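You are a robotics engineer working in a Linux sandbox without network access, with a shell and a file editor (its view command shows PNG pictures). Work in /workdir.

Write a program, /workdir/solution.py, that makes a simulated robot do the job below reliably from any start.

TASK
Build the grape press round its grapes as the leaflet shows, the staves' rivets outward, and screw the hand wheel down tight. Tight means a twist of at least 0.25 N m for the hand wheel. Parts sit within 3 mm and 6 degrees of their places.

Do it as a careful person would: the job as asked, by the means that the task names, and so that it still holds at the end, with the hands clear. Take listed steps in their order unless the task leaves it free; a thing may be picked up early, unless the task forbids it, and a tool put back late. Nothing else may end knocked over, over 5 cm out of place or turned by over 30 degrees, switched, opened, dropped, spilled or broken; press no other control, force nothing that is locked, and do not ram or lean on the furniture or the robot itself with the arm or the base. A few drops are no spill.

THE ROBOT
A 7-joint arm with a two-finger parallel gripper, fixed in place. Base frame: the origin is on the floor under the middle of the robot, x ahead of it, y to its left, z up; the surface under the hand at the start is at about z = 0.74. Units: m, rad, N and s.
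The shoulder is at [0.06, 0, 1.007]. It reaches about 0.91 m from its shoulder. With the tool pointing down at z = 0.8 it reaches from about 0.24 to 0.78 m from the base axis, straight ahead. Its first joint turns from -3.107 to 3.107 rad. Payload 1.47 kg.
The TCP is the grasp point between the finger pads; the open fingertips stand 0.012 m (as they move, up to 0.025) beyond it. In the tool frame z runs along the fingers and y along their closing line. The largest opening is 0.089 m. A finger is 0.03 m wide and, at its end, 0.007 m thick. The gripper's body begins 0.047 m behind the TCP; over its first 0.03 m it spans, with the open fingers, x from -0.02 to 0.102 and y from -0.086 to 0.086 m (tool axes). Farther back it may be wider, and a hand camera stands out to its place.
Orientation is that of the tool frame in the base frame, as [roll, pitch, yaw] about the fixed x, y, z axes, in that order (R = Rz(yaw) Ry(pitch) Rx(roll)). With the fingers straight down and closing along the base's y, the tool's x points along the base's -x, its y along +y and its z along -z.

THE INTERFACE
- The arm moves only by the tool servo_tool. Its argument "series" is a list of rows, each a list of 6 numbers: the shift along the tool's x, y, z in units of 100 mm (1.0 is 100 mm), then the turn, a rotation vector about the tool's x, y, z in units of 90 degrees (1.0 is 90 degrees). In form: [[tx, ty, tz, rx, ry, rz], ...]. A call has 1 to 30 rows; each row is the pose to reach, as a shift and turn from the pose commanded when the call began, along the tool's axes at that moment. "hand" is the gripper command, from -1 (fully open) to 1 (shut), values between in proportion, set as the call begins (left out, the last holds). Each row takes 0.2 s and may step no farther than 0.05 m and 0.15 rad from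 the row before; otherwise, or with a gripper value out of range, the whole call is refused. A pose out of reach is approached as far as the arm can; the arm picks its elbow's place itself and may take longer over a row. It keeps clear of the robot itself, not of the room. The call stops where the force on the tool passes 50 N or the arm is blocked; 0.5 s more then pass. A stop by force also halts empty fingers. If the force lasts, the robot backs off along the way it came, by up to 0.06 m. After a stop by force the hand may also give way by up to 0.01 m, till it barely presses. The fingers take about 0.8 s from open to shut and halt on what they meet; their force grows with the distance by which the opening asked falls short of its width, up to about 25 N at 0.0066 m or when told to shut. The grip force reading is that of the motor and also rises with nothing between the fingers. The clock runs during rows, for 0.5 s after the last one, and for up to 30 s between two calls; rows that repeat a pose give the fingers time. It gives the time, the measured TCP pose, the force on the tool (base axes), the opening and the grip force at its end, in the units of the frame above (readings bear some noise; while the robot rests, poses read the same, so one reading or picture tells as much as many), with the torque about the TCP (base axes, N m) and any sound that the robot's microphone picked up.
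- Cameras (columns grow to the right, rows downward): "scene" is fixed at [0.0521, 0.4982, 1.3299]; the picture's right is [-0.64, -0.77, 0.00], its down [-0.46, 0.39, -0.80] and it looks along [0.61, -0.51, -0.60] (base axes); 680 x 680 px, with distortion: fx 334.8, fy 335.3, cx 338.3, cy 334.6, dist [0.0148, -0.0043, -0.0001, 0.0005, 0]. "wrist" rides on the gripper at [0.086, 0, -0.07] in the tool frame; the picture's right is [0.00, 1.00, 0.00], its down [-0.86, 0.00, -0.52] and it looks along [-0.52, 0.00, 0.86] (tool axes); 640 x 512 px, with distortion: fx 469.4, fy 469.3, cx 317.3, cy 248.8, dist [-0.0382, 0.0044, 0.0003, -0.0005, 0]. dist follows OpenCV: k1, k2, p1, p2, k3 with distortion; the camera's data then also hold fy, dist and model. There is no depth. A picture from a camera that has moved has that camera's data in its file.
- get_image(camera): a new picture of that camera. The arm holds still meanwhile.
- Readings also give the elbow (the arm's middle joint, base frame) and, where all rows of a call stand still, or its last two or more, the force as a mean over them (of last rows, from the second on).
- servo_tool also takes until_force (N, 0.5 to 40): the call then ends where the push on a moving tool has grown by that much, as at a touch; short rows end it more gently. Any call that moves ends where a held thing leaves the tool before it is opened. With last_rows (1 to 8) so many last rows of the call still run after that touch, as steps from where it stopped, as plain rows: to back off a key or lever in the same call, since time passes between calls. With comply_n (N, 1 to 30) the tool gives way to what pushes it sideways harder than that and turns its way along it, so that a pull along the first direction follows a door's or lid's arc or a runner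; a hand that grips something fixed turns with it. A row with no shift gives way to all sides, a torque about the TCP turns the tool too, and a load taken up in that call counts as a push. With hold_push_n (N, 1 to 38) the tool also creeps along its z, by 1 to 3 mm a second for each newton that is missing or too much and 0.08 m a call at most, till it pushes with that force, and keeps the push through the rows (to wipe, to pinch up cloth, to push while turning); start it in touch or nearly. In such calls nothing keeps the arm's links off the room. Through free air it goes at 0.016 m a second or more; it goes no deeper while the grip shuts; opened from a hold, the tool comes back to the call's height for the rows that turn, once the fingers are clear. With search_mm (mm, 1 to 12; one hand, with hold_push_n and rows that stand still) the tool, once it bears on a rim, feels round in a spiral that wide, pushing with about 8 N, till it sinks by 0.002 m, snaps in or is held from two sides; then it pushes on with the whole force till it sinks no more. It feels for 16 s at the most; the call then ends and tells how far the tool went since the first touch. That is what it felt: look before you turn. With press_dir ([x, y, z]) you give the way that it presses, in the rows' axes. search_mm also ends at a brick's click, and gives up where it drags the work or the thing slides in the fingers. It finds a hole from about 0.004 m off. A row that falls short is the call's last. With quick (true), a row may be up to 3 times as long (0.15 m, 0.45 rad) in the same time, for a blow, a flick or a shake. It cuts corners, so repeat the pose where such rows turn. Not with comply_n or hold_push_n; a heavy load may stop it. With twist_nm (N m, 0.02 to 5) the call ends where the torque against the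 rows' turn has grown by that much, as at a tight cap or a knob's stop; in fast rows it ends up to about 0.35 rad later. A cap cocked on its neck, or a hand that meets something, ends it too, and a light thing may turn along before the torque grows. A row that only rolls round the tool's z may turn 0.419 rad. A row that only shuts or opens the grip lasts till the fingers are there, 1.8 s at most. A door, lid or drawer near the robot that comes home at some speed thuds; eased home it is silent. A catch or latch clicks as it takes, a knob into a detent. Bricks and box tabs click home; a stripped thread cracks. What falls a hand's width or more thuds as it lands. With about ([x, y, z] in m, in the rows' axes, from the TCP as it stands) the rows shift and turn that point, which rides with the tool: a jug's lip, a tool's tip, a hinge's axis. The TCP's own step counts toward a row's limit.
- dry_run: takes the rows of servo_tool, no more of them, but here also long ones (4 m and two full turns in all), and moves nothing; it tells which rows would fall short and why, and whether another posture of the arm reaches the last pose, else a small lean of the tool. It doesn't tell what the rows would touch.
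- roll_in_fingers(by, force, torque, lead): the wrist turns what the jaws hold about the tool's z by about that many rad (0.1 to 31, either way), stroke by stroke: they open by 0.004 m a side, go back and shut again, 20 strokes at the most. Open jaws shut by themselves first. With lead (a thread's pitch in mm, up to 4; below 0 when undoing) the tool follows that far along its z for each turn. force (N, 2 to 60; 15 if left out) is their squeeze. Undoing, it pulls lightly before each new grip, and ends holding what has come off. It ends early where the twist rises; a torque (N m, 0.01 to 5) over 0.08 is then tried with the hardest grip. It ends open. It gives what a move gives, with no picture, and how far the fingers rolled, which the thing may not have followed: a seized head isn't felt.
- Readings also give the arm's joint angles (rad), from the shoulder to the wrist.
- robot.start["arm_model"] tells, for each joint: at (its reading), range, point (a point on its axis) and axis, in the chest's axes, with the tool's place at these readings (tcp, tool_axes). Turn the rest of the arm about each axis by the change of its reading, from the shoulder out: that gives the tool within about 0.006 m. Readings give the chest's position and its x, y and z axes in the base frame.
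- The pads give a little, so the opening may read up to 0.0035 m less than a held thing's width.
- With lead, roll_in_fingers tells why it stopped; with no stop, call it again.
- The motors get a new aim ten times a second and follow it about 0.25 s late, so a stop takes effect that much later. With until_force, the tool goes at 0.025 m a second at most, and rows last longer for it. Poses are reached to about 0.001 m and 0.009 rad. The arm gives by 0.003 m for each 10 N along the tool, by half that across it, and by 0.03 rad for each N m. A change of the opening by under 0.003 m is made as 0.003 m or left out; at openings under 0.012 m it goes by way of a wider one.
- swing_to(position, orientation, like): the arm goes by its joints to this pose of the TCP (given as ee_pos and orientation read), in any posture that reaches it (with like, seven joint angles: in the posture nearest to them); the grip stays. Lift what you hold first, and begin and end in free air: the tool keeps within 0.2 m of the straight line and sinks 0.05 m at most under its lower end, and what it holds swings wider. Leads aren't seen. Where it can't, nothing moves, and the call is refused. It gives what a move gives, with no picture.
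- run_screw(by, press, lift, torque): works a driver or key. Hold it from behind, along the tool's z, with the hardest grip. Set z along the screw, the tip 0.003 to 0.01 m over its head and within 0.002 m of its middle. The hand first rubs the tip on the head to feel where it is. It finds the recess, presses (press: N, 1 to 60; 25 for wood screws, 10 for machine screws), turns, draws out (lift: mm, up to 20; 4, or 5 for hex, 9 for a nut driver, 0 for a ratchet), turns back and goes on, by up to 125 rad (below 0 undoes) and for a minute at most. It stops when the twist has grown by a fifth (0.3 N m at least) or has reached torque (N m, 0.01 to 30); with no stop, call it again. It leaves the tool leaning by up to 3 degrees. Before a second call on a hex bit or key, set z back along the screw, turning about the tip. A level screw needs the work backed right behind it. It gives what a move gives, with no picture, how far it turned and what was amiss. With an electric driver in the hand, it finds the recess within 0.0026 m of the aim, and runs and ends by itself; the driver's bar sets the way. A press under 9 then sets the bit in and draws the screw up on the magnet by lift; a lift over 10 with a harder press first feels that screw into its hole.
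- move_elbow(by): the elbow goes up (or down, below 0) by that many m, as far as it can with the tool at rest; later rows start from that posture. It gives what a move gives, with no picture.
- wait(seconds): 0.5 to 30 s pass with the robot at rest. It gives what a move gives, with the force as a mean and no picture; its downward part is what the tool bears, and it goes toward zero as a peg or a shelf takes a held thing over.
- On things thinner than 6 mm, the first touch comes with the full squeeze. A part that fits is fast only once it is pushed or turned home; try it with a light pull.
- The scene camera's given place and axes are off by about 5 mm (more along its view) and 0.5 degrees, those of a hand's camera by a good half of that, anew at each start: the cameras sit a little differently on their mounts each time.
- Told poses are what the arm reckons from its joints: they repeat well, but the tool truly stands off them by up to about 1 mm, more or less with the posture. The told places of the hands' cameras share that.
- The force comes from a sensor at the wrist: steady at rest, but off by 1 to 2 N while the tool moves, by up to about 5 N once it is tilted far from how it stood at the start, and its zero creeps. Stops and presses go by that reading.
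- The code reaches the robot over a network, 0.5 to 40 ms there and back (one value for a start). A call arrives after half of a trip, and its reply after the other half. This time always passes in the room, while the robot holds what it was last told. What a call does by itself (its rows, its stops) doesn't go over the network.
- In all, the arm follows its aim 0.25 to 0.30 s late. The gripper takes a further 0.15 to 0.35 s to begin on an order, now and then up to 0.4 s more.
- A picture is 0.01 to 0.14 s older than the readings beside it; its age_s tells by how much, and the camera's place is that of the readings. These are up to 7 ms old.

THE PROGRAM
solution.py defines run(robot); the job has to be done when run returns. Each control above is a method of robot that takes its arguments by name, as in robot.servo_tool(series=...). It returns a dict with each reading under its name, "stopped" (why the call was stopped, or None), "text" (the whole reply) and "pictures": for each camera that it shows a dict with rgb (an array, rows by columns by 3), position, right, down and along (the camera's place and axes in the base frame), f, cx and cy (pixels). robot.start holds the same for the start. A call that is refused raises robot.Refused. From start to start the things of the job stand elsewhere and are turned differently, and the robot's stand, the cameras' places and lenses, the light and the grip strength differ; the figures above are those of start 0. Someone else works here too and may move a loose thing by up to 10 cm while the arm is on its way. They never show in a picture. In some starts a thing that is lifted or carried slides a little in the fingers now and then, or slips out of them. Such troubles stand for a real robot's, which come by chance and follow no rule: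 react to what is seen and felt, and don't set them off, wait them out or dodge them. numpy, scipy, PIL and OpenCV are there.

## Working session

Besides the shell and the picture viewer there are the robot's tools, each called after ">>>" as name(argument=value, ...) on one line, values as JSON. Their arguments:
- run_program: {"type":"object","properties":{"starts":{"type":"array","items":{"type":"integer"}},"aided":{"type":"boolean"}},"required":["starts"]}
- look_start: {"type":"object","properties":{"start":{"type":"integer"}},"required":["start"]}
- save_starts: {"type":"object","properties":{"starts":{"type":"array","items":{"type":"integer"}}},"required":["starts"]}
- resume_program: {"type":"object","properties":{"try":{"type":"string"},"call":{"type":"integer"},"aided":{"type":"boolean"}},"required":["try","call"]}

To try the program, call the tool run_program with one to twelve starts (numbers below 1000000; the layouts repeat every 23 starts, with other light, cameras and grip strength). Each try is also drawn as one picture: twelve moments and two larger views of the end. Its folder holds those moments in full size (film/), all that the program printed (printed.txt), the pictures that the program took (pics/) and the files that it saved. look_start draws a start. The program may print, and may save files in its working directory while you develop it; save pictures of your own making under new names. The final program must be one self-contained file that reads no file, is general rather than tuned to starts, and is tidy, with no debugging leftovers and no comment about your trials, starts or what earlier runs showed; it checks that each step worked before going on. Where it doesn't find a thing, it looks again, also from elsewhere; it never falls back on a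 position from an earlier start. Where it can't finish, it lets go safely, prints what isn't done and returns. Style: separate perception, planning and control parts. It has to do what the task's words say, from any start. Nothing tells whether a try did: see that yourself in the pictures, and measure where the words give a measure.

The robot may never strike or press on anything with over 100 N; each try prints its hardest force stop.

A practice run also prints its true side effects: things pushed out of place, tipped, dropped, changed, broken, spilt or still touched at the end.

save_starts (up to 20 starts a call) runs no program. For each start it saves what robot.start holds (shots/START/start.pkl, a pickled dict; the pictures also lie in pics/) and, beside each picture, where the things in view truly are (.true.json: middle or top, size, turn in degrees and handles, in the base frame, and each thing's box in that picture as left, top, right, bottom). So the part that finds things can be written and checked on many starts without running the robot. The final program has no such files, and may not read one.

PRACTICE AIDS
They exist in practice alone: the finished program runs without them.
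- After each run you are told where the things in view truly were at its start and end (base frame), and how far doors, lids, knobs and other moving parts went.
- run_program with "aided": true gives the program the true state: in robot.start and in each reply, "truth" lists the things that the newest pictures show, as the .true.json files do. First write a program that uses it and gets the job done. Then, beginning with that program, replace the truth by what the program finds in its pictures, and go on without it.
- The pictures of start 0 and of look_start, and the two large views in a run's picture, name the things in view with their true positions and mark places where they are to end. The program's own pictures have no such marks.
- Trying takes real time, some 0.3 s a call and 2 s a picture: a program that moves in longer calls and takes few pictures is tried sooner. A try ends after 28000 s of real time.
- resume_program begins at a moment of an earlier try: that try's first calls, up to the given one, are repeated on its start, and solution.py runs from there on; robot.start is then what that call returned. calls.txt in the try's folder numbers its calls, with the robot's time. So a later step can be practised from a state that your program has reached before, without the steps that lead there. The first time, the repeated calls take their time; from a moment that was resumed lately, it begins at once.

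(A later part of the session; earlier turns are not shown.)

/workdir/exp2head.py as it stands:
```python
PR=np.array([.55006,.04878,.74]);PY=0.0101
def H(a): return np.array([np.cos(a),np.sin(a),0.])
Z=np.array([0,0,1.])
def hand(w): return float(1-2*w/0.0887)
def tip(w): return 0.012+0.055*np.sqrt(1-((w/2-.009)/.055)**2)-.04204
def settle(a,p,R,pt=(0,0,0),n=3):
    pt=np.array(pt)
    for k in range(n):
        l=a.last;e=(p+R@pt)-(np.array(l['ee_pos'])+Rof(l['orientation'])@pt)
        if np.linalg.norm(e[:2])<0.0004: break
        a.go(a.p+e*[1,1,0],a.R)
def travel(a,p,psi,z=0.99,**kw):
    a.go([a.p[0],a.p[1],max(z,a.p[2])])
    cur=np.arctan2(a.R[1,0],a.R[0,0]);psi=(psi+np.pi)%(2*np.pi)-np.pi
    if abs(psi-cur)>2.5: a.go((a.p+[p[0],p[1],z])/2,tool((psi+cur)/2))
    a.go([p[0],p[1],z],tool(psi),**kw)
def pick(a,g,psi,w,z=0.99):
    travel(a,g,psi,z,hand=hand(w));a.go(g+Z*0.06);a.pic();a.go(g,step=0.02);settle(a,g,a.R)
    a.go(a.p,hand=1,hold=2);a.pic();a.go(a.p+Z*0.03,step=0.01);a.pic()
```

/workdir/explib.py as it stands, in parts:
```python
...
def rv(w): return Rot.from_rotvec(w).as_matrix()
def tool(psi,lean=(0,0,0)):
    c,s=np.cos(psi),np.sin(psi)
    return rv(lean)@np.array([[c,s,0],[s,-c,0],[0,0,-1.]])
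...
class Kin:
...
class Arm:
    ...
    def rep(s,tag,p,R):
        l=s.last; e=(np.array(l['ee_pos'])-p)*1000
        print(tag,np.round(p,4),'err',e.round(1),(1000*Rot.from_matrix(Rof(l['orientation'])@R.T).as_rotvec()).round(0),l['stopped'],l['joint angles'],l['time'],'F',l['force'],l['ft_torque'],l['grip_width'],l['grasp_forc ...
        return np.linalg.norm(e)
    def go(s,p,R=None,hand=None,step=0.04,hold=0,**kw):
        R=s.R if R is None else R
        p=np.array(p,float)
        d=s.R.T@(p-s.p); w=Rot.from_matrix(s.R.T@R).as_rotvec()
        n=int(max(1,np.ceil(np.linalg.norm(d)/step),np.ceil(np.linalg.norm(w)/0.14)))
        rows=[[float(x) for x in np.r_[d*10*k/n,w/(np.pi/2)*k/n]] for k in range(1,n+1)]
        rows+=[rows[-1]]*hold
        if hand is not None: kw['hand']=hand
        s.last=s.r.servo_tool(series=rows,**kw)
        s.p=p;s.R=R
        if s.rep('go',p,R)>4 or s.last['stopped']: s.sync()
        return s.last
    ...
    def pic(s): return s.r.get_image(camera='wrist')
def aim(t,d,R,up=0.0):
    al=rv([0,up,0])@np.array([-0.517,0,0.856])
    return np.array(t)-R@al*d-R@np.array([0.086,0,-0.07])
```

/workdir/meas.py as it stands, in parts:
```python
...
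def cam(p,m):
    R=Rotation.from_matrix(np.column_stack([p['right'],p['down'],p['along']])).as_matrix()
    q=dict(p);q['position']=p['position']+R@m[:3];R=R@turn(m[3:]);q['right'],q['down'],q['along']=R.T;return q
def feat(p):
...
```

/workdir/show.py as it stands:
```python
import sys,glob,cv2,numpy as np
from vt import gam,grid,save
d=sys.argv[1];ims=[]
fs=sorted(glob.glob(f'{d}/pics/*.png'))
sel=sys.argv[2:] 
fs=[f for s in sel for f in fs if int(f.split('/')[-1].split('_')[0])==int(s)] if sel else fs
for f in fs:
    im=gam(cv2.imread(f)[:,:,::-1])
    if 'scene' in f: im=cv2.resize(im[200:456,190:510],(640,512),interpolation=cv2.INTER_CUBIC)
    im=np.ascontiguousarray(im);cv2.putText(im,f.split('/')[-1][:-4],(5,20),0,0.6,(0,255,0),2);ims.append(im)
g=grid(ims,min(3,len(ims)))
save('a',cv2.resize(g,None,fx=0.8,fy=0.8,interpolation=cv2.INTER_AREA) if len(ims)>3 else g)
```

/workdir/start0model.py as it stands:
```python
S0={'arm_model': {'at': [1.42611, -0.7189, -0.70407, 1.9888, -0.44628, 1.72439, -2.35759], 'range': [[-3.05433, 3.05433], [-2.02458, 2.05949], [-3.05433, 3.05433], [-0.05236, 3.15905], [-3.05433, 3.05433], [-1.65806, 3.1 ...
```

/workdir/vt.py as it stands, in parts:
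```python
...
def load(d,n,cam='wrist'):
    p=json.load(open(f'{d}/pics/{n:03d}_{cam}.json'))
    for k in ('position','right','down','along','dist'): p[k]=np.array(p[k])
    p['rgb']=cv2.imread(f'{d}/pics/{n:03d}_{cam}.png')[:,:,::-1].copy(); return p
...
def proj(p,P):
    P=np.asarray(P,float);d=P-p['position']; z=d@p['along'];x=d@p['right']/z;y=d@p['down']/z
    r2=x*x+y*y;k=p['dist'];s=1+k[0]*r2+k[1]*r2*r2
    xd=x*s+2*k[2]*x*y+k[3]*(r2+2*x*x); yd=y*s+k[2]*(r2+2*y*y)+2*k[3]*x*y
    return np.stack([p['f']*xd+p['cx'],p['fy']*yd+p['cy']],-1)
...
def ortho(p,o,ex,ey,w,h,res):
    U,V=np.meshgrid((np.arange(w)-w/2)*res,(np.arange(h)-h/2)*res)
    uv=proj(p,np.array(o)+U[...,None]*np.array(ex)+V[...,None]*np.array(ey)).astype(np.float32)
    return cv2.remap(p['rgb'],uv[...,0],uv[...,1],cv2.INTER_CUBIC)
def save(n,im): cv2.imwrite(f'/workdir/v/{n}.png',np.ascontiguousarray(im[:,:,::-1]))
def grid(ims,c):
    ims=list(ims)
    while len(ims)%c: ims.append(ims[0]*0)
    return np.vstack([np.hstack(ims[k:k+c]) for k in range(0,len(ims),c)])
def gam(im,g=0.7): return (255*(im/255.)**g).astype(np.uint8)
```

View /workdir/v/b.png

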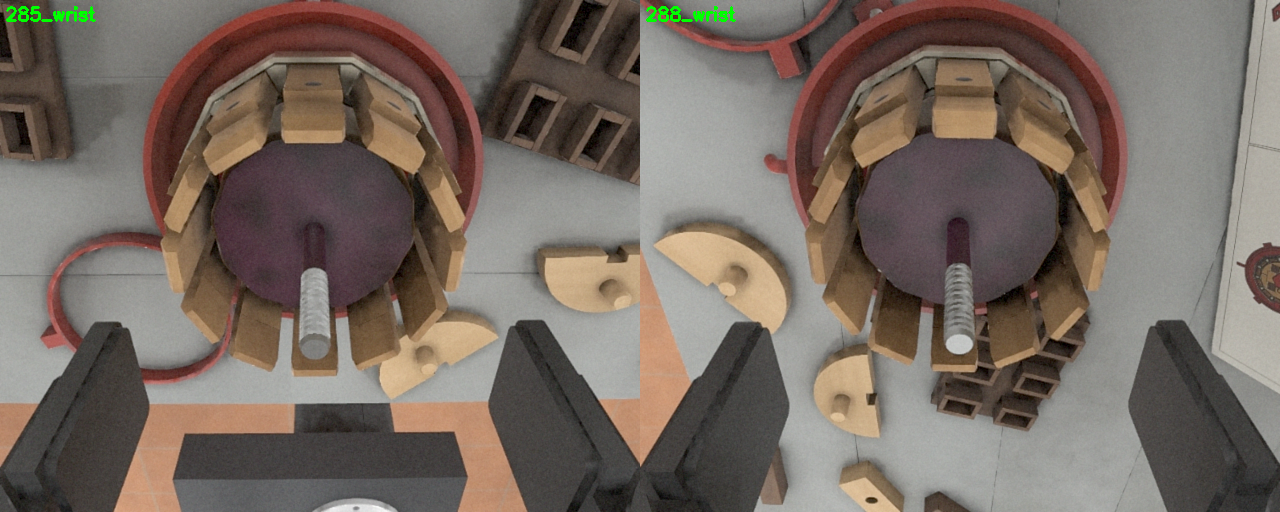

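View /workdir/v/a.png

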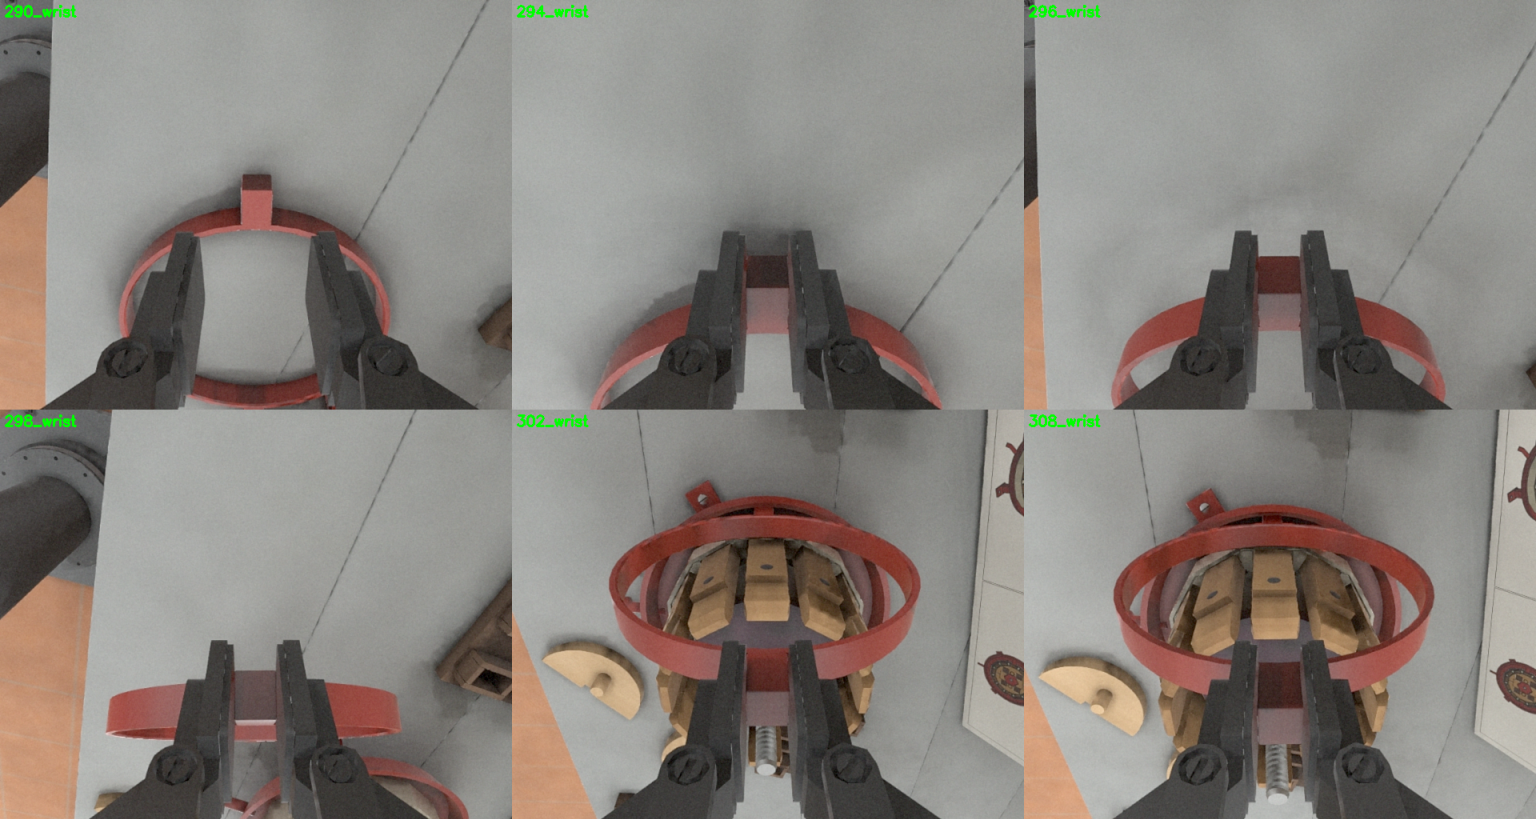

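```bash
cd /workdir && python3 - <<'E'
import json
for c in ('scene','wrist'):
    t=json.load(open(f'shots/0/pics/000_{c}.true.json'))
    for x in (t if isinstance(t,list) else t.get('things',t)):
        if 'stave' not in json.dumps(x): print(x)
E
ls runs/004_start0/pics | grep png | tr '\n' ' '; python3 show.py runs/004_start0 120 124 130 134 139 144
```

```text
{'name': 'press hoop', 'centre': [0.414, 0.199, 0.748], 'size': [0.192, 0.155, 0.016], 'yaw': 106.0, 'tilt': 0, 'foot_top_z': [0.74, 0.756], 'box': [299, 386, 372, 453]}
{'name': 'half plate', 'centre': [0.374, -0.05, 0.758], 'size': [0.058, 0.119, 0.037], 'yaw': 41.0, 'tilt': 0, 'foot_top_z': [0.74, 0.777], 'box': [411, 357, 439, 396]}
{'name': 'dark block', 'centre': [0.564, -0.414, 0.752], 'size': [0.088, 0.024, 0.024], 'yaw': 132.0, 'tilt': 0, 'foot_top_z': [0.74, 0.764], 'box': [442, 285, 455, 304]}
{'name': 'half plate', 'centre': [0.449, -0.195, 0.758], 'size': [0.058, 0.119, 0.037], 'yaw': -177.0, 'tilt': 0, 'foot_top_z': [0.74, 0.777], 'box': [415, 322, 449, 348]}
{'name': 'press hoop', 'centre': [0.414, 0.199, 0.748], 'size': [0.192, 0.155, 0.016], 'yaw': 106.0, 'tilt': 0, 'foot_top_z': [0.74, 0.756], 'box': [324, 22, 526, 188]}
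{'name': 'half plate', 'centre': [0.374, -0.05, 0.758], 'size': [0.058, 0.119, 0.037], 'yaw': 41.0, 'tilt': 0, 'foot_top_z': [0.74, 0.777], 'box': [89, -6, 199, 111]}
{'name': 'dark block', 'centre': [0.564, -0.414, 0.752], 'size': [0.088, 0.024, 0.024], 'yaw': 132.0, 'tilt': 0, 'foot_top_z': [0.74, 0.764]}
{'name': 'half plate', 'centre': [0.449, -0.195, 0.758], 'size': [0.058, 0.119, 0.037], 'yaw': -177.0, 'tilt': 0, 'foot_top_z': [0.74, 0.777], 'box': [-17, 115, 94, 180]}
000_scene.png 000_wrist.png 006_wrist.png 008_wrist.png 012_wrist.png 014_wrist.png 019_wrist.png 021_wrist.png 026_wrist.png 028_wrist.png 033_wrist.png 035_wrist.png 039_wrist.png 042_wrist.png 046_wrist.png 048_wrist.png 053_wrist.png 055_wrist.png 063_wrist.png 065_wrist.png 067_wrist.png 070_wrist.png 072_wrist.png 075_wrist.png 077_wrist.png 079_wrist.png 082_wrist.png 084_wrist.png 090_wrist.png 095_wrist.png 100_wrist.png 105_wrist.png 110_wrist.png 115_wrist.png 120_wrist.png 124_wrist.png 130_wrist.png 134_wrist.png 139_wrist.png 144_wrist.png 149_wrist.png 154_wrist.png 158_wrist.png 163_wrist.png 167_wrist.png 171_wrist.png 
```

View /workdir/v/a.png

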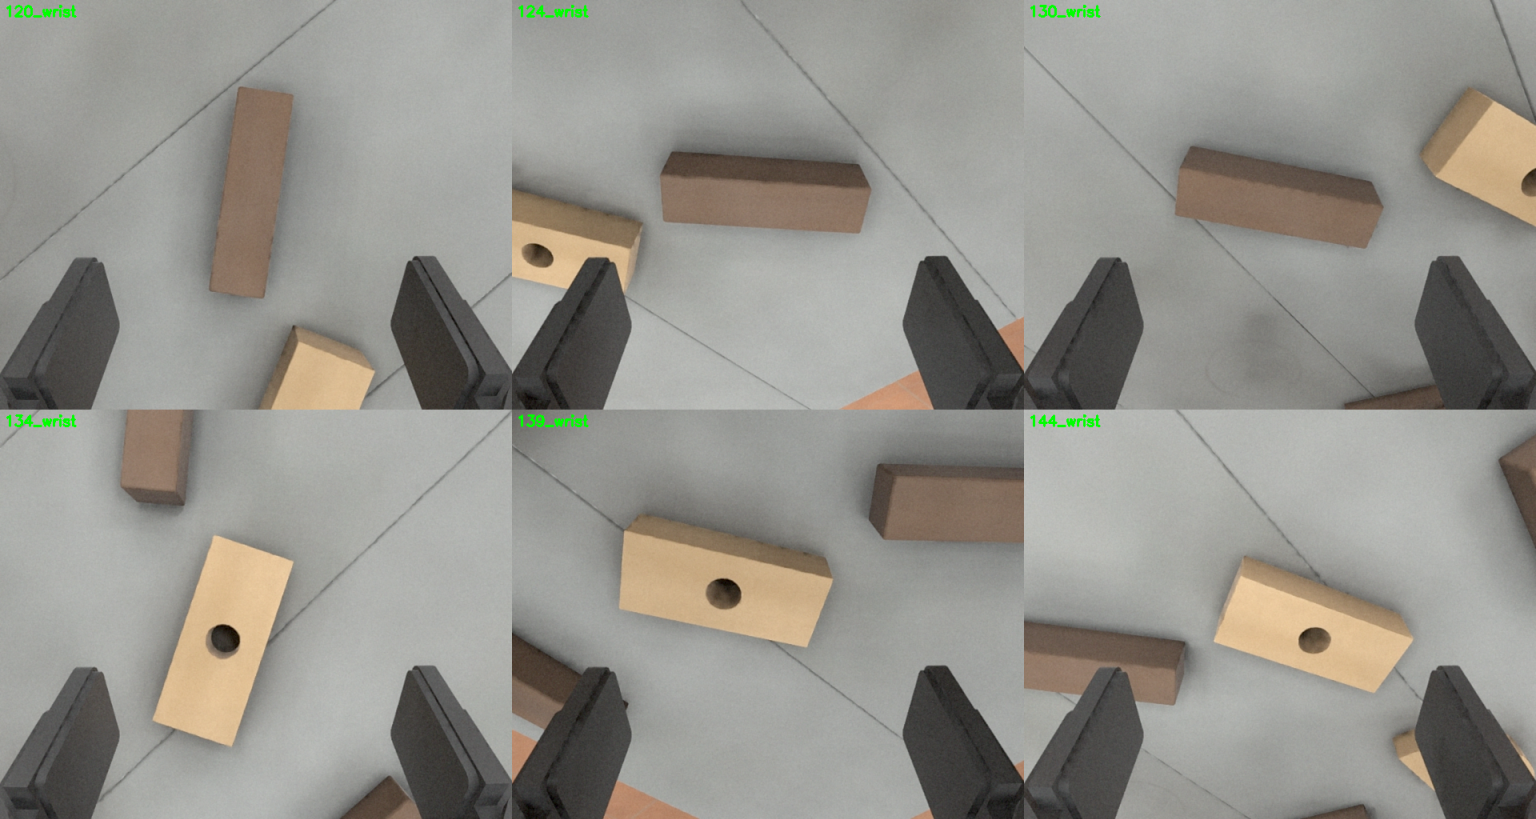

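```bash
cd /workdir && python3 - <<'E'
from meas import *
m0=np.load('m0.npy')
ims=[]
import glob
ns=[int(f.split('/')[-1][:3]) for f in sorted(glob.glob('runs/004_start0/pics/*wrist.png'))]
for T in ([.37,-.34,.764],[.45,-.195,.756]):
  c=[]
  for n in ns:
    p=cam(load('runs/004_start0',n),m0);uv=proj(p,np.array([T]))[0]
    if (np.array(T)-p['position'])@p['along']>0 and 60<uv[0]<580 and 50<uv[1]<400:
        c.append((np.linalg.norm(np.array(T)-p['position']),n,p))
  c.sort(key=lambda x:x[0]);print([(round(a,2),n) for a,n,p in c])
  for a,n,p in c[:3]:
    im=np.ascontiguousarray(gam(ortho(p,T,[1,0,0],[0,-1,0],500,500,0.0004)));cv2.putText(im,str(n),(5,20),0,.6,(0,255,0),2);ims.append(im)
save('a',grid(ims,3))
E
```

```text
[(np.float64(0.21), 139)]
[]
```

View /workdir/v/a.png

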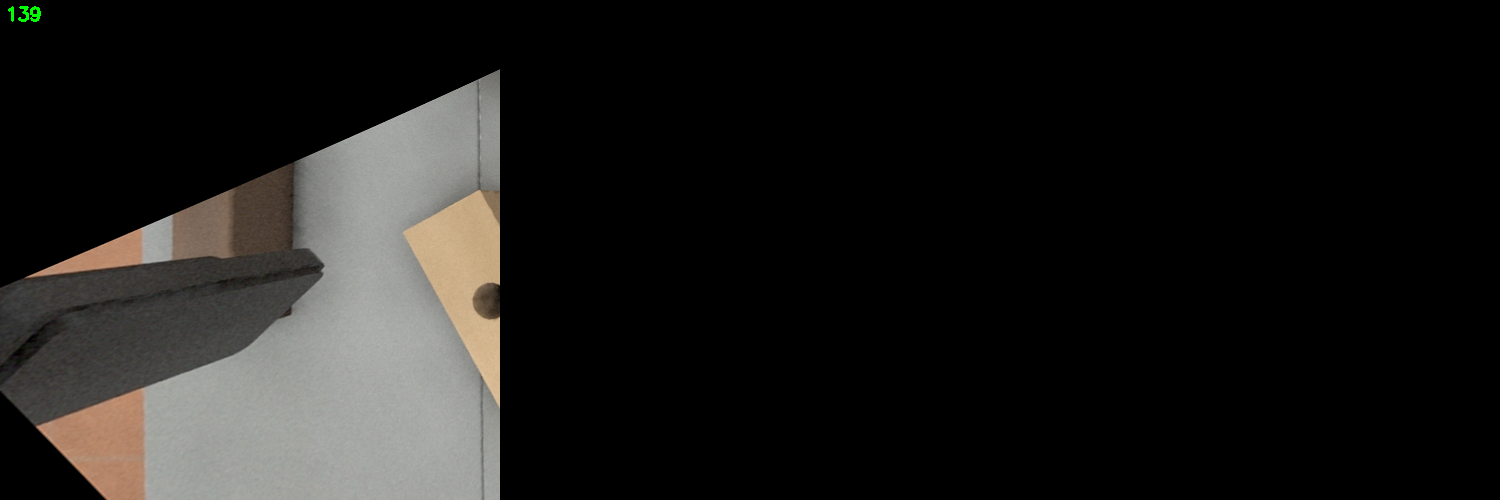

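```bash
cd /workdir && python3 - <<'E'
s=open('explib.py').read()
old=s[s.index("        rows=[[float(x) for x in np.r_[d*10"):s.index("        s.p=p;s.R=R\n        if s.rep('go'")]
new='''        if n+hold>30:
            s.go(s.p+(p-s.p)*25/n,s.R@rv(w*25/n),hand,step*1.001,0,**kw)
            return s.last if s.last['stopped'] else s.go(p,R,None,step,hold,**kw)
'''+old
open('explib.py','w').write(s.replace(old,new))
E
cat start0model.py explib.py exp2head.py > solution.py; cat >> solution.py <<'E'
def run(robot):
    a=Arm(robot);a.k=Kin(S0)
    for T,psi in (([.35,-.325,.764],-0.8),([.35,-.325,.764],0.3),([.45,-.195,.756],0.3),([.45,-.195,.756],-1.2)):
        p=aim(T,0.22,tool(psi));travel(a,p,psi,z=0.97);a.go(p);a.pic()
    hy=1.8655;g=np.array([.41435,.19798,.74])+H(hy-np.pi/2)*0.0747+Z*(0.004+tip(.006))
    pick(a,g,hy,0.025)
    a.go(a.p+Z*0.1);a.pic();robot.get_image(camera='scene')
    ps=PY+np.pi/2;t=PR+H(PY)*0.0747+Z*(0.116+0.004+tip(.006))
    travel(a,t,ps,z=0.99);a.pic();robot.get_image(camera='scene')
    a.go(t+Z*0.06);settle(a,t+Z*0.06,a.R);a.pic();robot.get_image(camera='scene')
    a.go(t+Z*0.036,step=0.002,until_force=3);a.pic()
    a.go(t+Z*0.020,step=0.001,until_force=4);a.pic()
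    a.go(a.p+Z*0.001);a.go(a.p,hand=hand(0.016),hold=2);a.pic();a.go(a.p+Z*0.08);a.pic()
    for psi in (0,1.5):
        p=aim(PR+Z*.12,0.25,tool(psi));travel(a,p,psi,z=1.0,hand=-1);a.go(p);a.pic()
E
```

```text
(no output)
```

>>> resume_program(try="006_start0", call=249)

```text
start 0: the program ran to its end; ended at 388 s after 57 calls; force stops 0; side effects: none; picture: runs/008_start0/film.png
truly, at the start (base frame, m): oak stave middle [0.591, 0.344, 0.807], turned 85.0 degrees; oak stave middle [0.586, 0.294, 0.807], turned 85.0 degrees; oak stave middle [0.581, 0.244, 0.807], turned 85.0 degrees; oak stave middle [0.648, 0.339, 0.807], turned 85.0 degrees; oak stave middle [0.644, 0.289, 0.807], turned 85.0 degrees; oak stave middle [0.639, 0.239, 0.807], turned 85.0 degrees; oak stave middle [0.589, -0.093, 0.807], turned -107.0 degrees; oak stave middle [0.575, -0.141, 0.807], turned -107.0 degrees; oak stave middle [0.561, -0.189, 0.807], turned -107.0 degrees; oak stave middle [0.645, -0.11, 0.807], turned -107.0 degrees; oak stave middle [0.631, -0.158, 0.807], turned -107.0 degrees; oak stave middle [0.616, -0.206, 0.807], turned -107.0 degrees; press hoop middle [0.414, 0.199, 0.748], turned 106.0 degrees; half plate middle [0.374, -0.05, 0.758], turned 41.0 degrees; dark block middle [0.564, -0.414, 0.752], turned 132.0 degrees; half plate middle [0.449, -0.195, 0.758], turned -177.0 degrees
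truly, at the end (base frame, m): oak stave middle [0.515, 0.11, 0.831], turned 120.0 degrees; oak stave middle [0.49, 0.084, 0.831], turned 150.0 degrees; oak stave middle [0.48, 0.05, 0.831], turned 180.0 degrees; oak stave middle [0.61, 0.085, 0.831], turned 30.0 degrees; oak stave middle [0.585, 0.11, 0.831], turned 61.0 degrees; oak stave middle [0.55, 0.12, 0.831], turned 90.0 degrees; oak stave middle [0.491, 0.016, 0.831], turned -151.0 degrees; oak stave middle [0.515, -0.01, 0.831], turned -120.0 degrees; oak stave middle [0.55, -0.019, 0.831], turned -90.0 degrees; oak stave middle [0.585, -0.01, 0.831], turned -59.0 degrees; oak stave middle [0.61, 0.016, 0.831], turned -29.0 degrees; oak stave middle [0.618, 0.05, 0.831], turned 0.0 degrees; press hoop middle [0.551, 0.049, 0.864], turned 91.0 degrees; half plate middle [0.374, -0.05, 0.758], turned 41.0 degrees; dark block middle [0.564, -0.414, 0.752], turned 132.0 degrees; half plate middle [0.449, -0.195, 0.758], turned -177.0 degrees
52 23.5
go [0.6241 0.0498 0.9446] err [ 1.3 -0.5  0.4] [-0.  2.  4.] None [0.093, 0.344, -0.005, 1.66, 0.002, 1.14, -1.499] 366.7 F [0.0, -0.3, -2.0] [0.06, -0.17, -0.01] 0.0052 23.9
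go [0.6235 0.05   0.9446] err [1.2 0.1 0.9] [ 0. -1.  4.] None [0.093, 0.342, -0.005, 1.662, 0.002, 1.14, -1.497] 367.6 F [-0.3, -0.3, -1.9] [0.05, -0.21, -0.01] 0.0052 24.0
go [0.6235 0.0494 0.9446] err [ 1.  -0.3  0.5] [-0.  2.  4.] None [0.093, 0.34, -0.005, 1.663, 0.002, 1.138, -1.499] 368.5 F [-0.4, -0.2, -2.1] [0.04, -0.22, 0.0] 0.0052 23.9
go [0.6248 0.0495 0.9206] err [1.  0.3 0.4] [-0.  2.  4.] None [0.091, 0.365, -0.003, 1.698, 0.002, 1.079, -1.497] 371.7 F [-0.4, -0.1, -1.6] [0.03, -0.22, 0.0] 0.0052 24.3
go [0.6248 0.0495 0.9046] err [ 1.2 -0.2  0.4] [ 0. -1.  4.] None [0.089, 0.382, -0.003, 1.721, 0.002, 1.038, -1.499] 375.6 F [-0.3, 0.1, -1.7] [0.0, -0.21, -0.01] 0.0052 24.0
go [0.6248 0.0495 0.9056] err [0.6 0.6 0.7] [ 0. -1.  4.] None [0.091, 0.379, -0.002, 1.723, 0.0, 1.04, -1.497] 376.4 F [-0.3, -0.1, -1.7] [0.02, -0.21, 0.0] 0.0052 23.8
go [0.6248 0.0495 0.9056] err [ 0.7 -0.4  1.8] [-0.  5.  2.] None [0.089, 0.38, -0.002, 1.716, 0.002, 1.051, -1.499] 377.9 F [1.2, 0.2, 3.1] [0.11, -0.04, -0.03] 0.016 0.1 mean force: [0.77, 0.19, 1.36]
go [0.6248 0.0495 0.9856] err [ 0.  -0.5  0.3] [-0.  5.  4.] None [0.084, 0.325, 0.003, 1.569, -0.002, 1.255, -1.497] 378.9 F [-0.2, 0.0, 0.2] [0.01, -0.02, -0.01] 0.016 0.1
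go [0.6248 0.0495 1.    ] err [ 0.6 -0.1 -0.1] [-0.  7.  4.] None [0.084, 0.323, 0.003, 1.531, -0.002, 1.295, -1.496] 379.6 F [-0.3, 0.0, 0.2] [0.0, -0.03, -0.01] 0.016 0.1
go [0.5933 0.0488 1.    ] err [ 1.  -0.2  0.8] [ 4.  3. -3.] None [0.215, 0.209, -0.141, 1.684, 0.035, 1.253, 0.07] 382.6 F [-0.3, 0.1, 0.3] [0.01, -0.03, 0.01] 0.0887 0.1
go [0.5933 0.0488 1.004 ] err [ 0.9 -0.2  0.3] [ 2.  4. -0.] None [0.215, 0.209, -0.14, 1.676, 0.033, 1.262, 0.068] 383.3 F [-0.1, -0.1, 0.4] [0.02, -0.02, 0.0] 0.0887 0.0
go [0.5933 0.0488 1.004 ] err [ 1.  -0.2  0.3] [ 2.  4. -0.] None [0.215, 0.209, -0.14, 1.676, 0.033, 1.262, 0.068] 384.1 F [-0.3, -0.1, 0.4] [0.02, -0.04, -0.01] 0.0887 0.1 mean force: [-0.24, -0.01, 0.43]
go [0.5531 0.0919 1.    ] err [ 0.9 -0.   1. ] [-2.  4.  6.] None [0.182, 0.093, 0.002, 1.831, -0.002, 1.222, -1.321] 386.9 F [-0.4, 0.0, 0.5] [0.01, -0.04, -0.01] 0.0887 0.1
go [0.5531 0.0919 1.004 ] err [0.9 0.1 1.2] [-2.  4.  3.] None [0.182, 0.091, 0.002, 1.822, -0.002, 1.234, -1.319] 387.7 F [-0.5, -0.3, 0.1] [0.05, -0.06, -0.02] 0.0887 0.1
```

```bash
cd /workdir && ls runs/008_start0/pics | grep -E '^[0-9].*png' | tr '\n' ' '; cut -c1-250 runs/008_start0/printed.txt | sed -n 10,26p; python3 show.py runs/008_start0 $(ls runs/008_start0/pics | grep -E '^[0-9].*wrist.png' | cut -c1-3 | tail -12)
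```

```text
290_wrist.png 294_wrist.png 299_wrist.png 303_wrist.png 308_wrist.png 313_wrist.png 315_wrist.png 317_wrist.png 318_scene.png 321_wrist.png 322_scene.png 327_wrist.png 328_scene.png 330_wrist.png 332_wrist.png 335_wrist.png 337_wrist.png 341_wrist.png 345_wrist.png go [ 0.4765 -0.1868  0.97  ] err [ 0.9 -0.1  0.6] [ 0.  4. -2.] None [-0.195, -0.04, -0.222, 2.073, -0.01, 1.11, -0.712] 343.6 F [0.0, 0.0, 0.3] [0.01, 0.01, -0.01] 0.0887 0.1
go [ 0.4601 -0.2209  0.97  ] err [ 1.3 -0.3  0.6] [ 3.  5. -2.] None [-0.26, -0.035, -0.241, 2.068, -0.009, 1.114, 0.705] 346.3 F [-0.2, 0.0, 0.4] [0.01, -0.01, -0.01] 0.0887 0.0
go [ 0.4601 -0.2209  0.8743] err [0.6 0.1 1.2] [3. 5. 1.] None [-0.264, 0.086, -0.243, 2.22, 0.03, 0.845, 0.674] 347.5 F [-0.1, 0.0, 0.6] [0.0, -0.01, -0.02] 0.0887 0.1
go [ 0.4601 -0.2209  0.99  ] err [0.5 0.6 0.6] [3. 3. 1.] None [-0.257, -0.052, -0.241, 2.03, -0.012, 1.168, 0.707] 348.6 F [-0.3, 0.1, 0.3] [0.01, -0.03, -0.01] 0.0887 0.1
go [ 4.729e-01 -6.000e-04  9.900e-01] err [ 1.2 -0.2  0.3] [-5.  3. -1.] None [0.052, -0.199, -0.049, 2.183, -0.014, 1.157, -0.321] 351.4 F [-0.2, -0.3, 0.4] [0.07, -0.03, 0.0] 0.0887 0.0
go [0.4858 0.2197 0.99  ] err [0.7 0.3 0.7] [-5.  2. -3.] None [0.337, 0.023, 0.141, 1.944, -0.007, 1.18, -1.382] 354.1 F [0.0, -0.4, 0.4] [0.08, 0.0, -0.01] 0.0252 0.0
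go [0.4858 0.2197 0.8286] err [0.7 0.3 1.4] [3. 7. 4.] None [0.335, 0.234, 0.141, 2.178, -0.04, 0.737, -1.367] 355.6 F [-0.2, -0.5, 0.4] [0.1, -0.03, 0.0] 0.0252 0.1
go [0.4858 0.2197 0.7686] err [0.5 0.2 0.9] [3. 7. 4.] None [0.342, 0.368, 0.131, 2.203, -0.075, 0.581, -1.342] 356.8 F [0.3, -0.2, 0.5] [0.04, 0.05, -0.01] 0.0252 0.0
go [0.4854 0.2195 0.7686] err [0.7 0.1 1.2] [3. 7. 4.] None [0.342, 0.367, 0.131, 2.204, -0.075, 0.579, -1.342] 357.5 F [0.0, -0.3, 0.6] [0.05, 0.01, -0.01] 0.0252 0.1
go [0.4854 0.2195 0.7686] err [ 0.1 -0.5  1.3] [4. 5. 3.] None [0.34, 0.363, 0.131, 2.208, -0.073, 0.578, -1.344] 359.2 F [-0.3, 0.1, 0.9] [-0.03, -0.09, -0.06] 0.0052 23.8 mean force: [-0.17, -0.1, 0.6]
go [0.4854 0.2195 0.7986] err [-0.1 -0.4  1.4] [5. 2. 4.] None [0.332, 0.291, 0.143, 2.204, -0.059, 0.648, -1.354] 360.6 F [-0.2, -0.2, -2.4] [0.1, -0.18, -0.02] 0.0052 24.3
go [0.4854 0.2195 0.8986] err [ 0.1 -0.1  1.4] [-2.  5.  3.] None [0.316, 0.11, 0.164, 2.112, -0.021, 0.925, -1.377] 361.8 F [-0.3, 0.2, -2.0] [0.04, -0.22, 0.0] 0.0052 23.8
go [0.4854 0.2195 0.99  ] err [ 0.7 -0.6  0.9] [-2.  5.  3.] None [0.309, 0.019, 0.168, 1.948, -0.003, 1.178, -1.393] 362.9 F [-0.2, -0.1, -2.3] [0.08, -0.2, -0.02] 0.0052 24.5
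go [0.6248 0.0495 0.99  ] err [ 0.9 -0.2  0.1] [-0.  2.  4.] None [0.094, 0.321, -0.009, 1.562, 0.002, 1.26, -1.499] 364.8 F [-0.1, 0.0, -1.9] [0.01, -0.19, 0.0] 0.0052 24.2
go [0.6248 0.0495 0.9446] err [ 0.6 -0.2  0.3] [ 0. -1.  4.] None [0.093, 0.344, -0.005, 1.66, 0.002, 1.14, -1.499] 366.0 F [-0.3, -0.2, -2.0] [0.04, -0.2, -0.01] 0.0052 23.5
go [0.6241 0.0498 0.9446] err [ 1.3 -0.5  0.4] [-0.  2.  4.] None [0.093, 0.344, -0.005, 1.66, 0.002, 1.14, -1.499] 366.7 F [0.0, -0.3, -2.0] [0.06, -0.17, -0.01] 0.0052 23.9
go [0.6235 0.05   0.9446] err [1.2 0.1 0.9] [ 0. -1.  4.] None [0.093, 0.342, -0.005, 1.662, 0.002, 1.14, -1.497] 367.6 F [-0.3, -0.3, -1.9] [0.05, -0.21, -0.01] 0.0052 24.0
```

View /workdir/v/a.png

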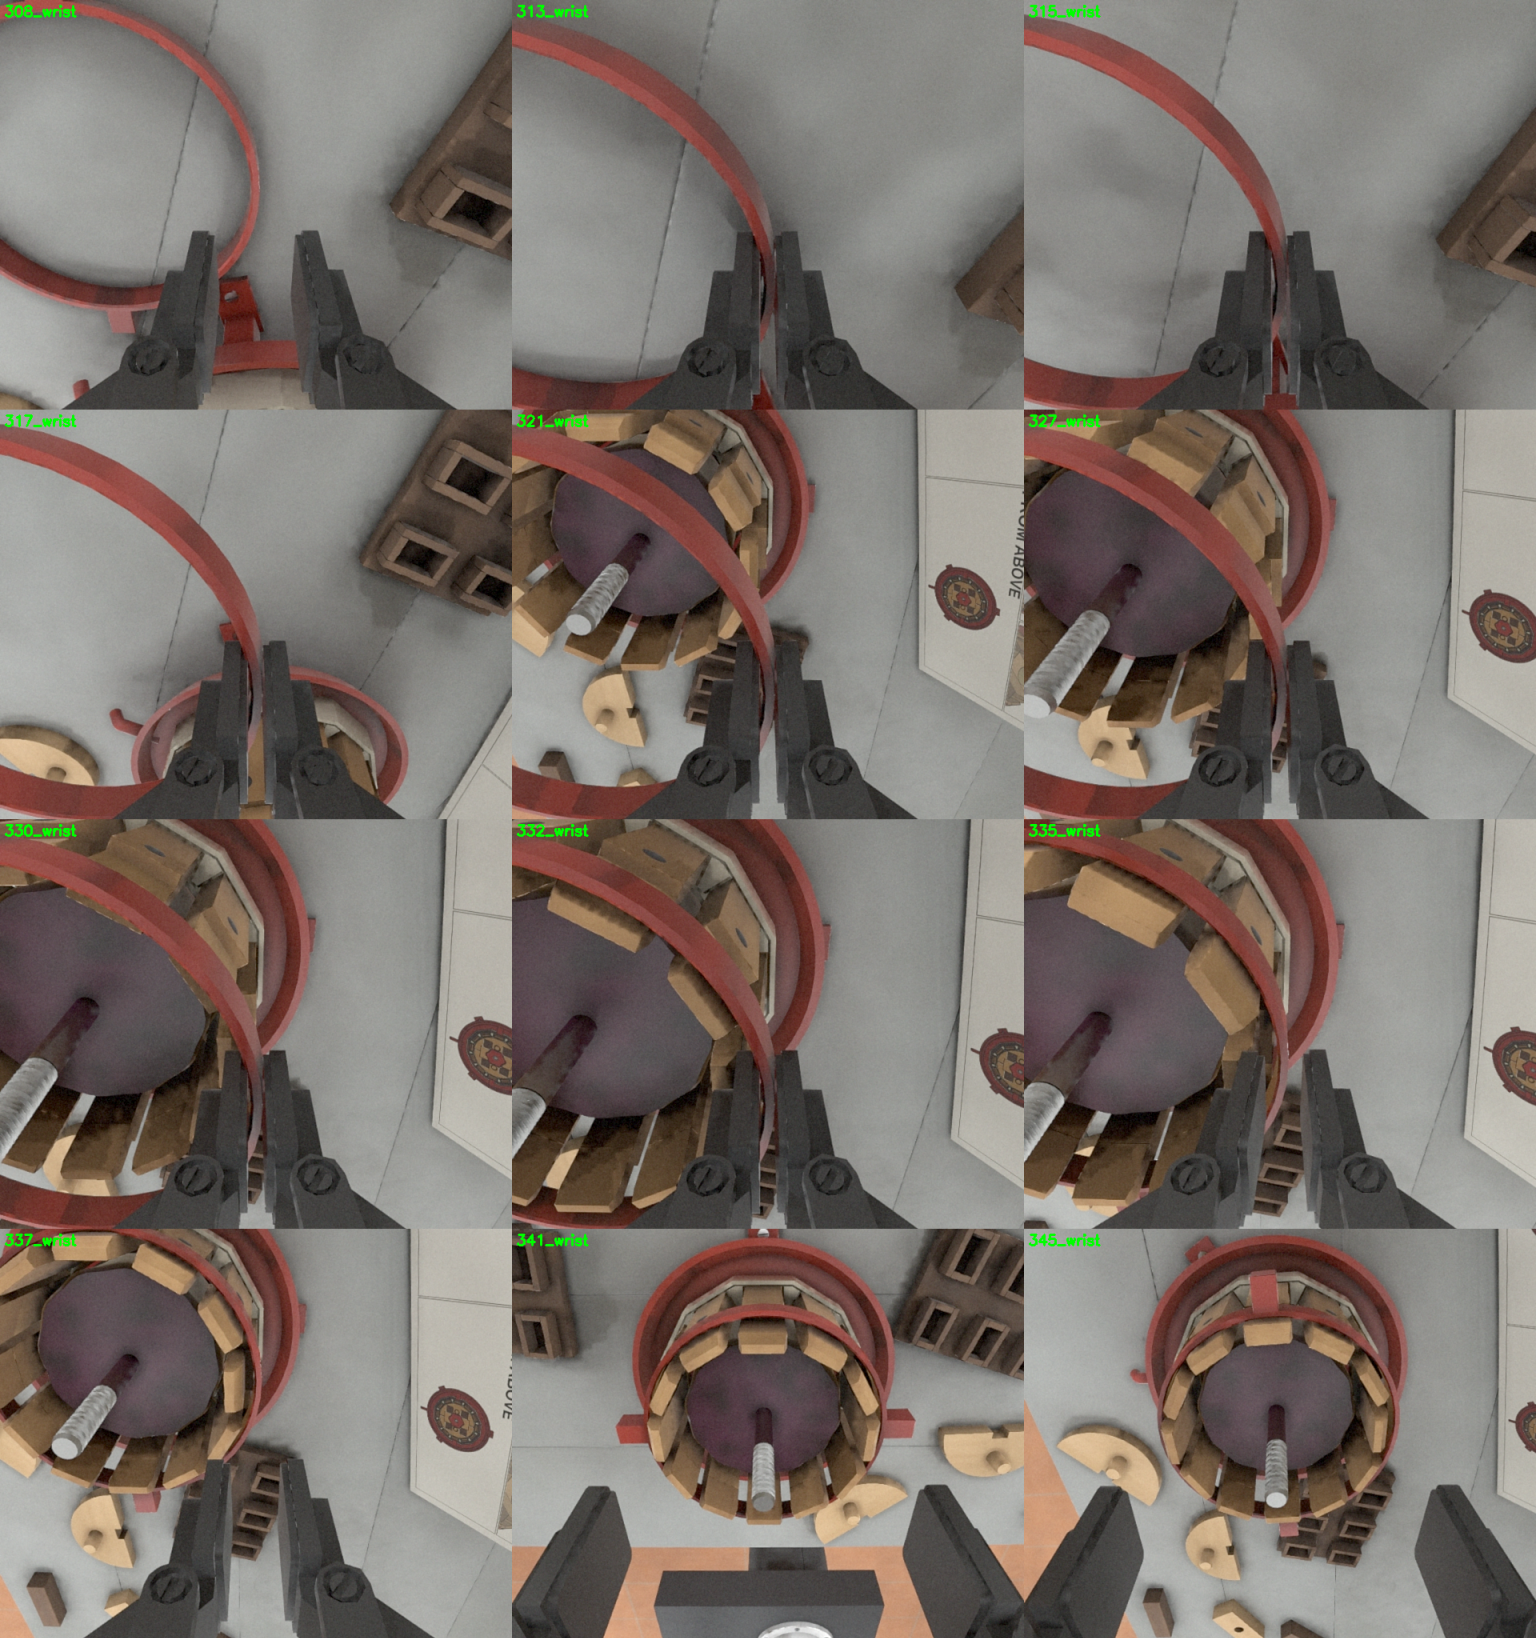

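```bash
cd /workdir
tail -3 runs/008_start0/calls.txt; python3 - <<'E'
from meas import *
m0=np.load('m0.npy');d='runs/008_start0'
ims=[]
for T,ns in (([.35,-.325,.764],(290,294)),([.45,-.195,.756],(299,303))):
  for n in ns:
    p=cam(load(d,n),m0)
    im=np.ascontiguousarray(gam(ortho(p,T,[1,0,0],[0,-1,0],500,500,0.0004)));cv2.putText(im,str(n),(5,20),0,.6,(0,255,0),2);ims.append(im)
save('b',grid(ims,4))
E
```

```text
304 386.9 s servo_tool
305 387.7 s servo_tool
306 387.7 s get_image
```

View /workdir/v/b.png

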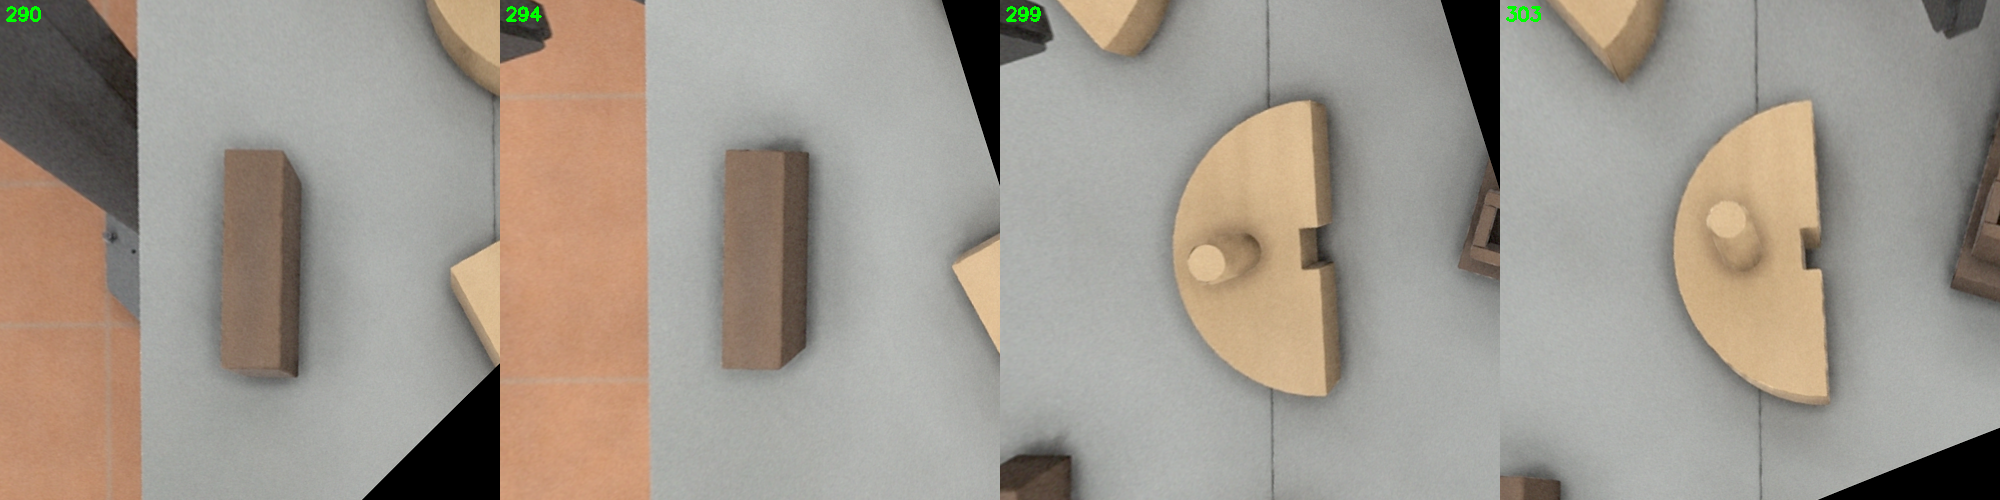

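```bash
cd /workdir && cat > exp3head.py <<'E'
def put(a,t,psi,w,top=0.07,z=1.0,under=0.002,f=4):
    travel(a,t,psi,z=z);a.pic()
    a.go(t+Z*top);settle(a,t+Z*top,a.R,(0,0,0.025));a.pic();off=a.p-(t+Z*top)
    a.go(t+off-Z*under,step=0.004,until_force=f);a.pic()
    a.go(a.p,hand=hand(w),hold=2);a.pic();a.go([a.p[0],a.p[1],z]);a.pic()
E
cat start0model.py explib.py exp2head.py exp3head.py > solution.py; cat >> solution.py <<'E'
def run(robot):
    a=Arm(robot);a.k=Kin(S0)
    for o,y,ty in (((.35224,-.07061),0.7339,PY+np.pi/2),((.4786,-.1941),np.radians(-177.1),PY-np.pi/2)):
        print('PLATE')
        h=0.016+0.005+tip(.015);g=np.array([*o,.74])+H(y)*0.032+Z*h
        pick(a,g,y,0.035,z=1.0);put(a,PR+H(ty)*0.032+Z*(0.103+h),ty,0.024,top=0.05,z=1.01)
    for o,y,side in (((.3509,-.3287),np.radians(89.1),-1),((.5636,-.41434),2.312-np.pi,1)):
        print('DARK')
        h=0.017+tip(.024);g=np.array([*o,.74])+H(y)*0.024+Z*h
        ty=PY+np.pi/2*np.sign(y)
        pick(a,g,y,0.04,z=1.0);put(a,PR+H(PY)*0.0255*side+H(ty)*0.024+Z*(0.119+h+0.0055),ty,0.029,top=0.04,z=1.01,under=0)
    print('CROSS')
    h=0.005+tip(.036);pick(a,np.array([.46544,-.36073,.74])+Z*h,-1.066,0.055,z=1.0);put(a,PR+Z*(0.143+h),PY,0.046,top=0.06,z=1.02)
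    print('WASHER')
    h=0.003+tip(.035);pick(a,np.array([.50616,.43184,.74])+Z*h,0.7,0.055,z=1.02);put(a,PR+Z*(0.165+h),PY,0.046,top=0.04,z=1.02)
    for psi in (0,1.5):
        p=aim(PR+Z*.15,0.25,tool(psi));travel(a,p,psi,z=1.02,hand=-1);a.go(p);a.pic()
E
```

```text
(no output)
```

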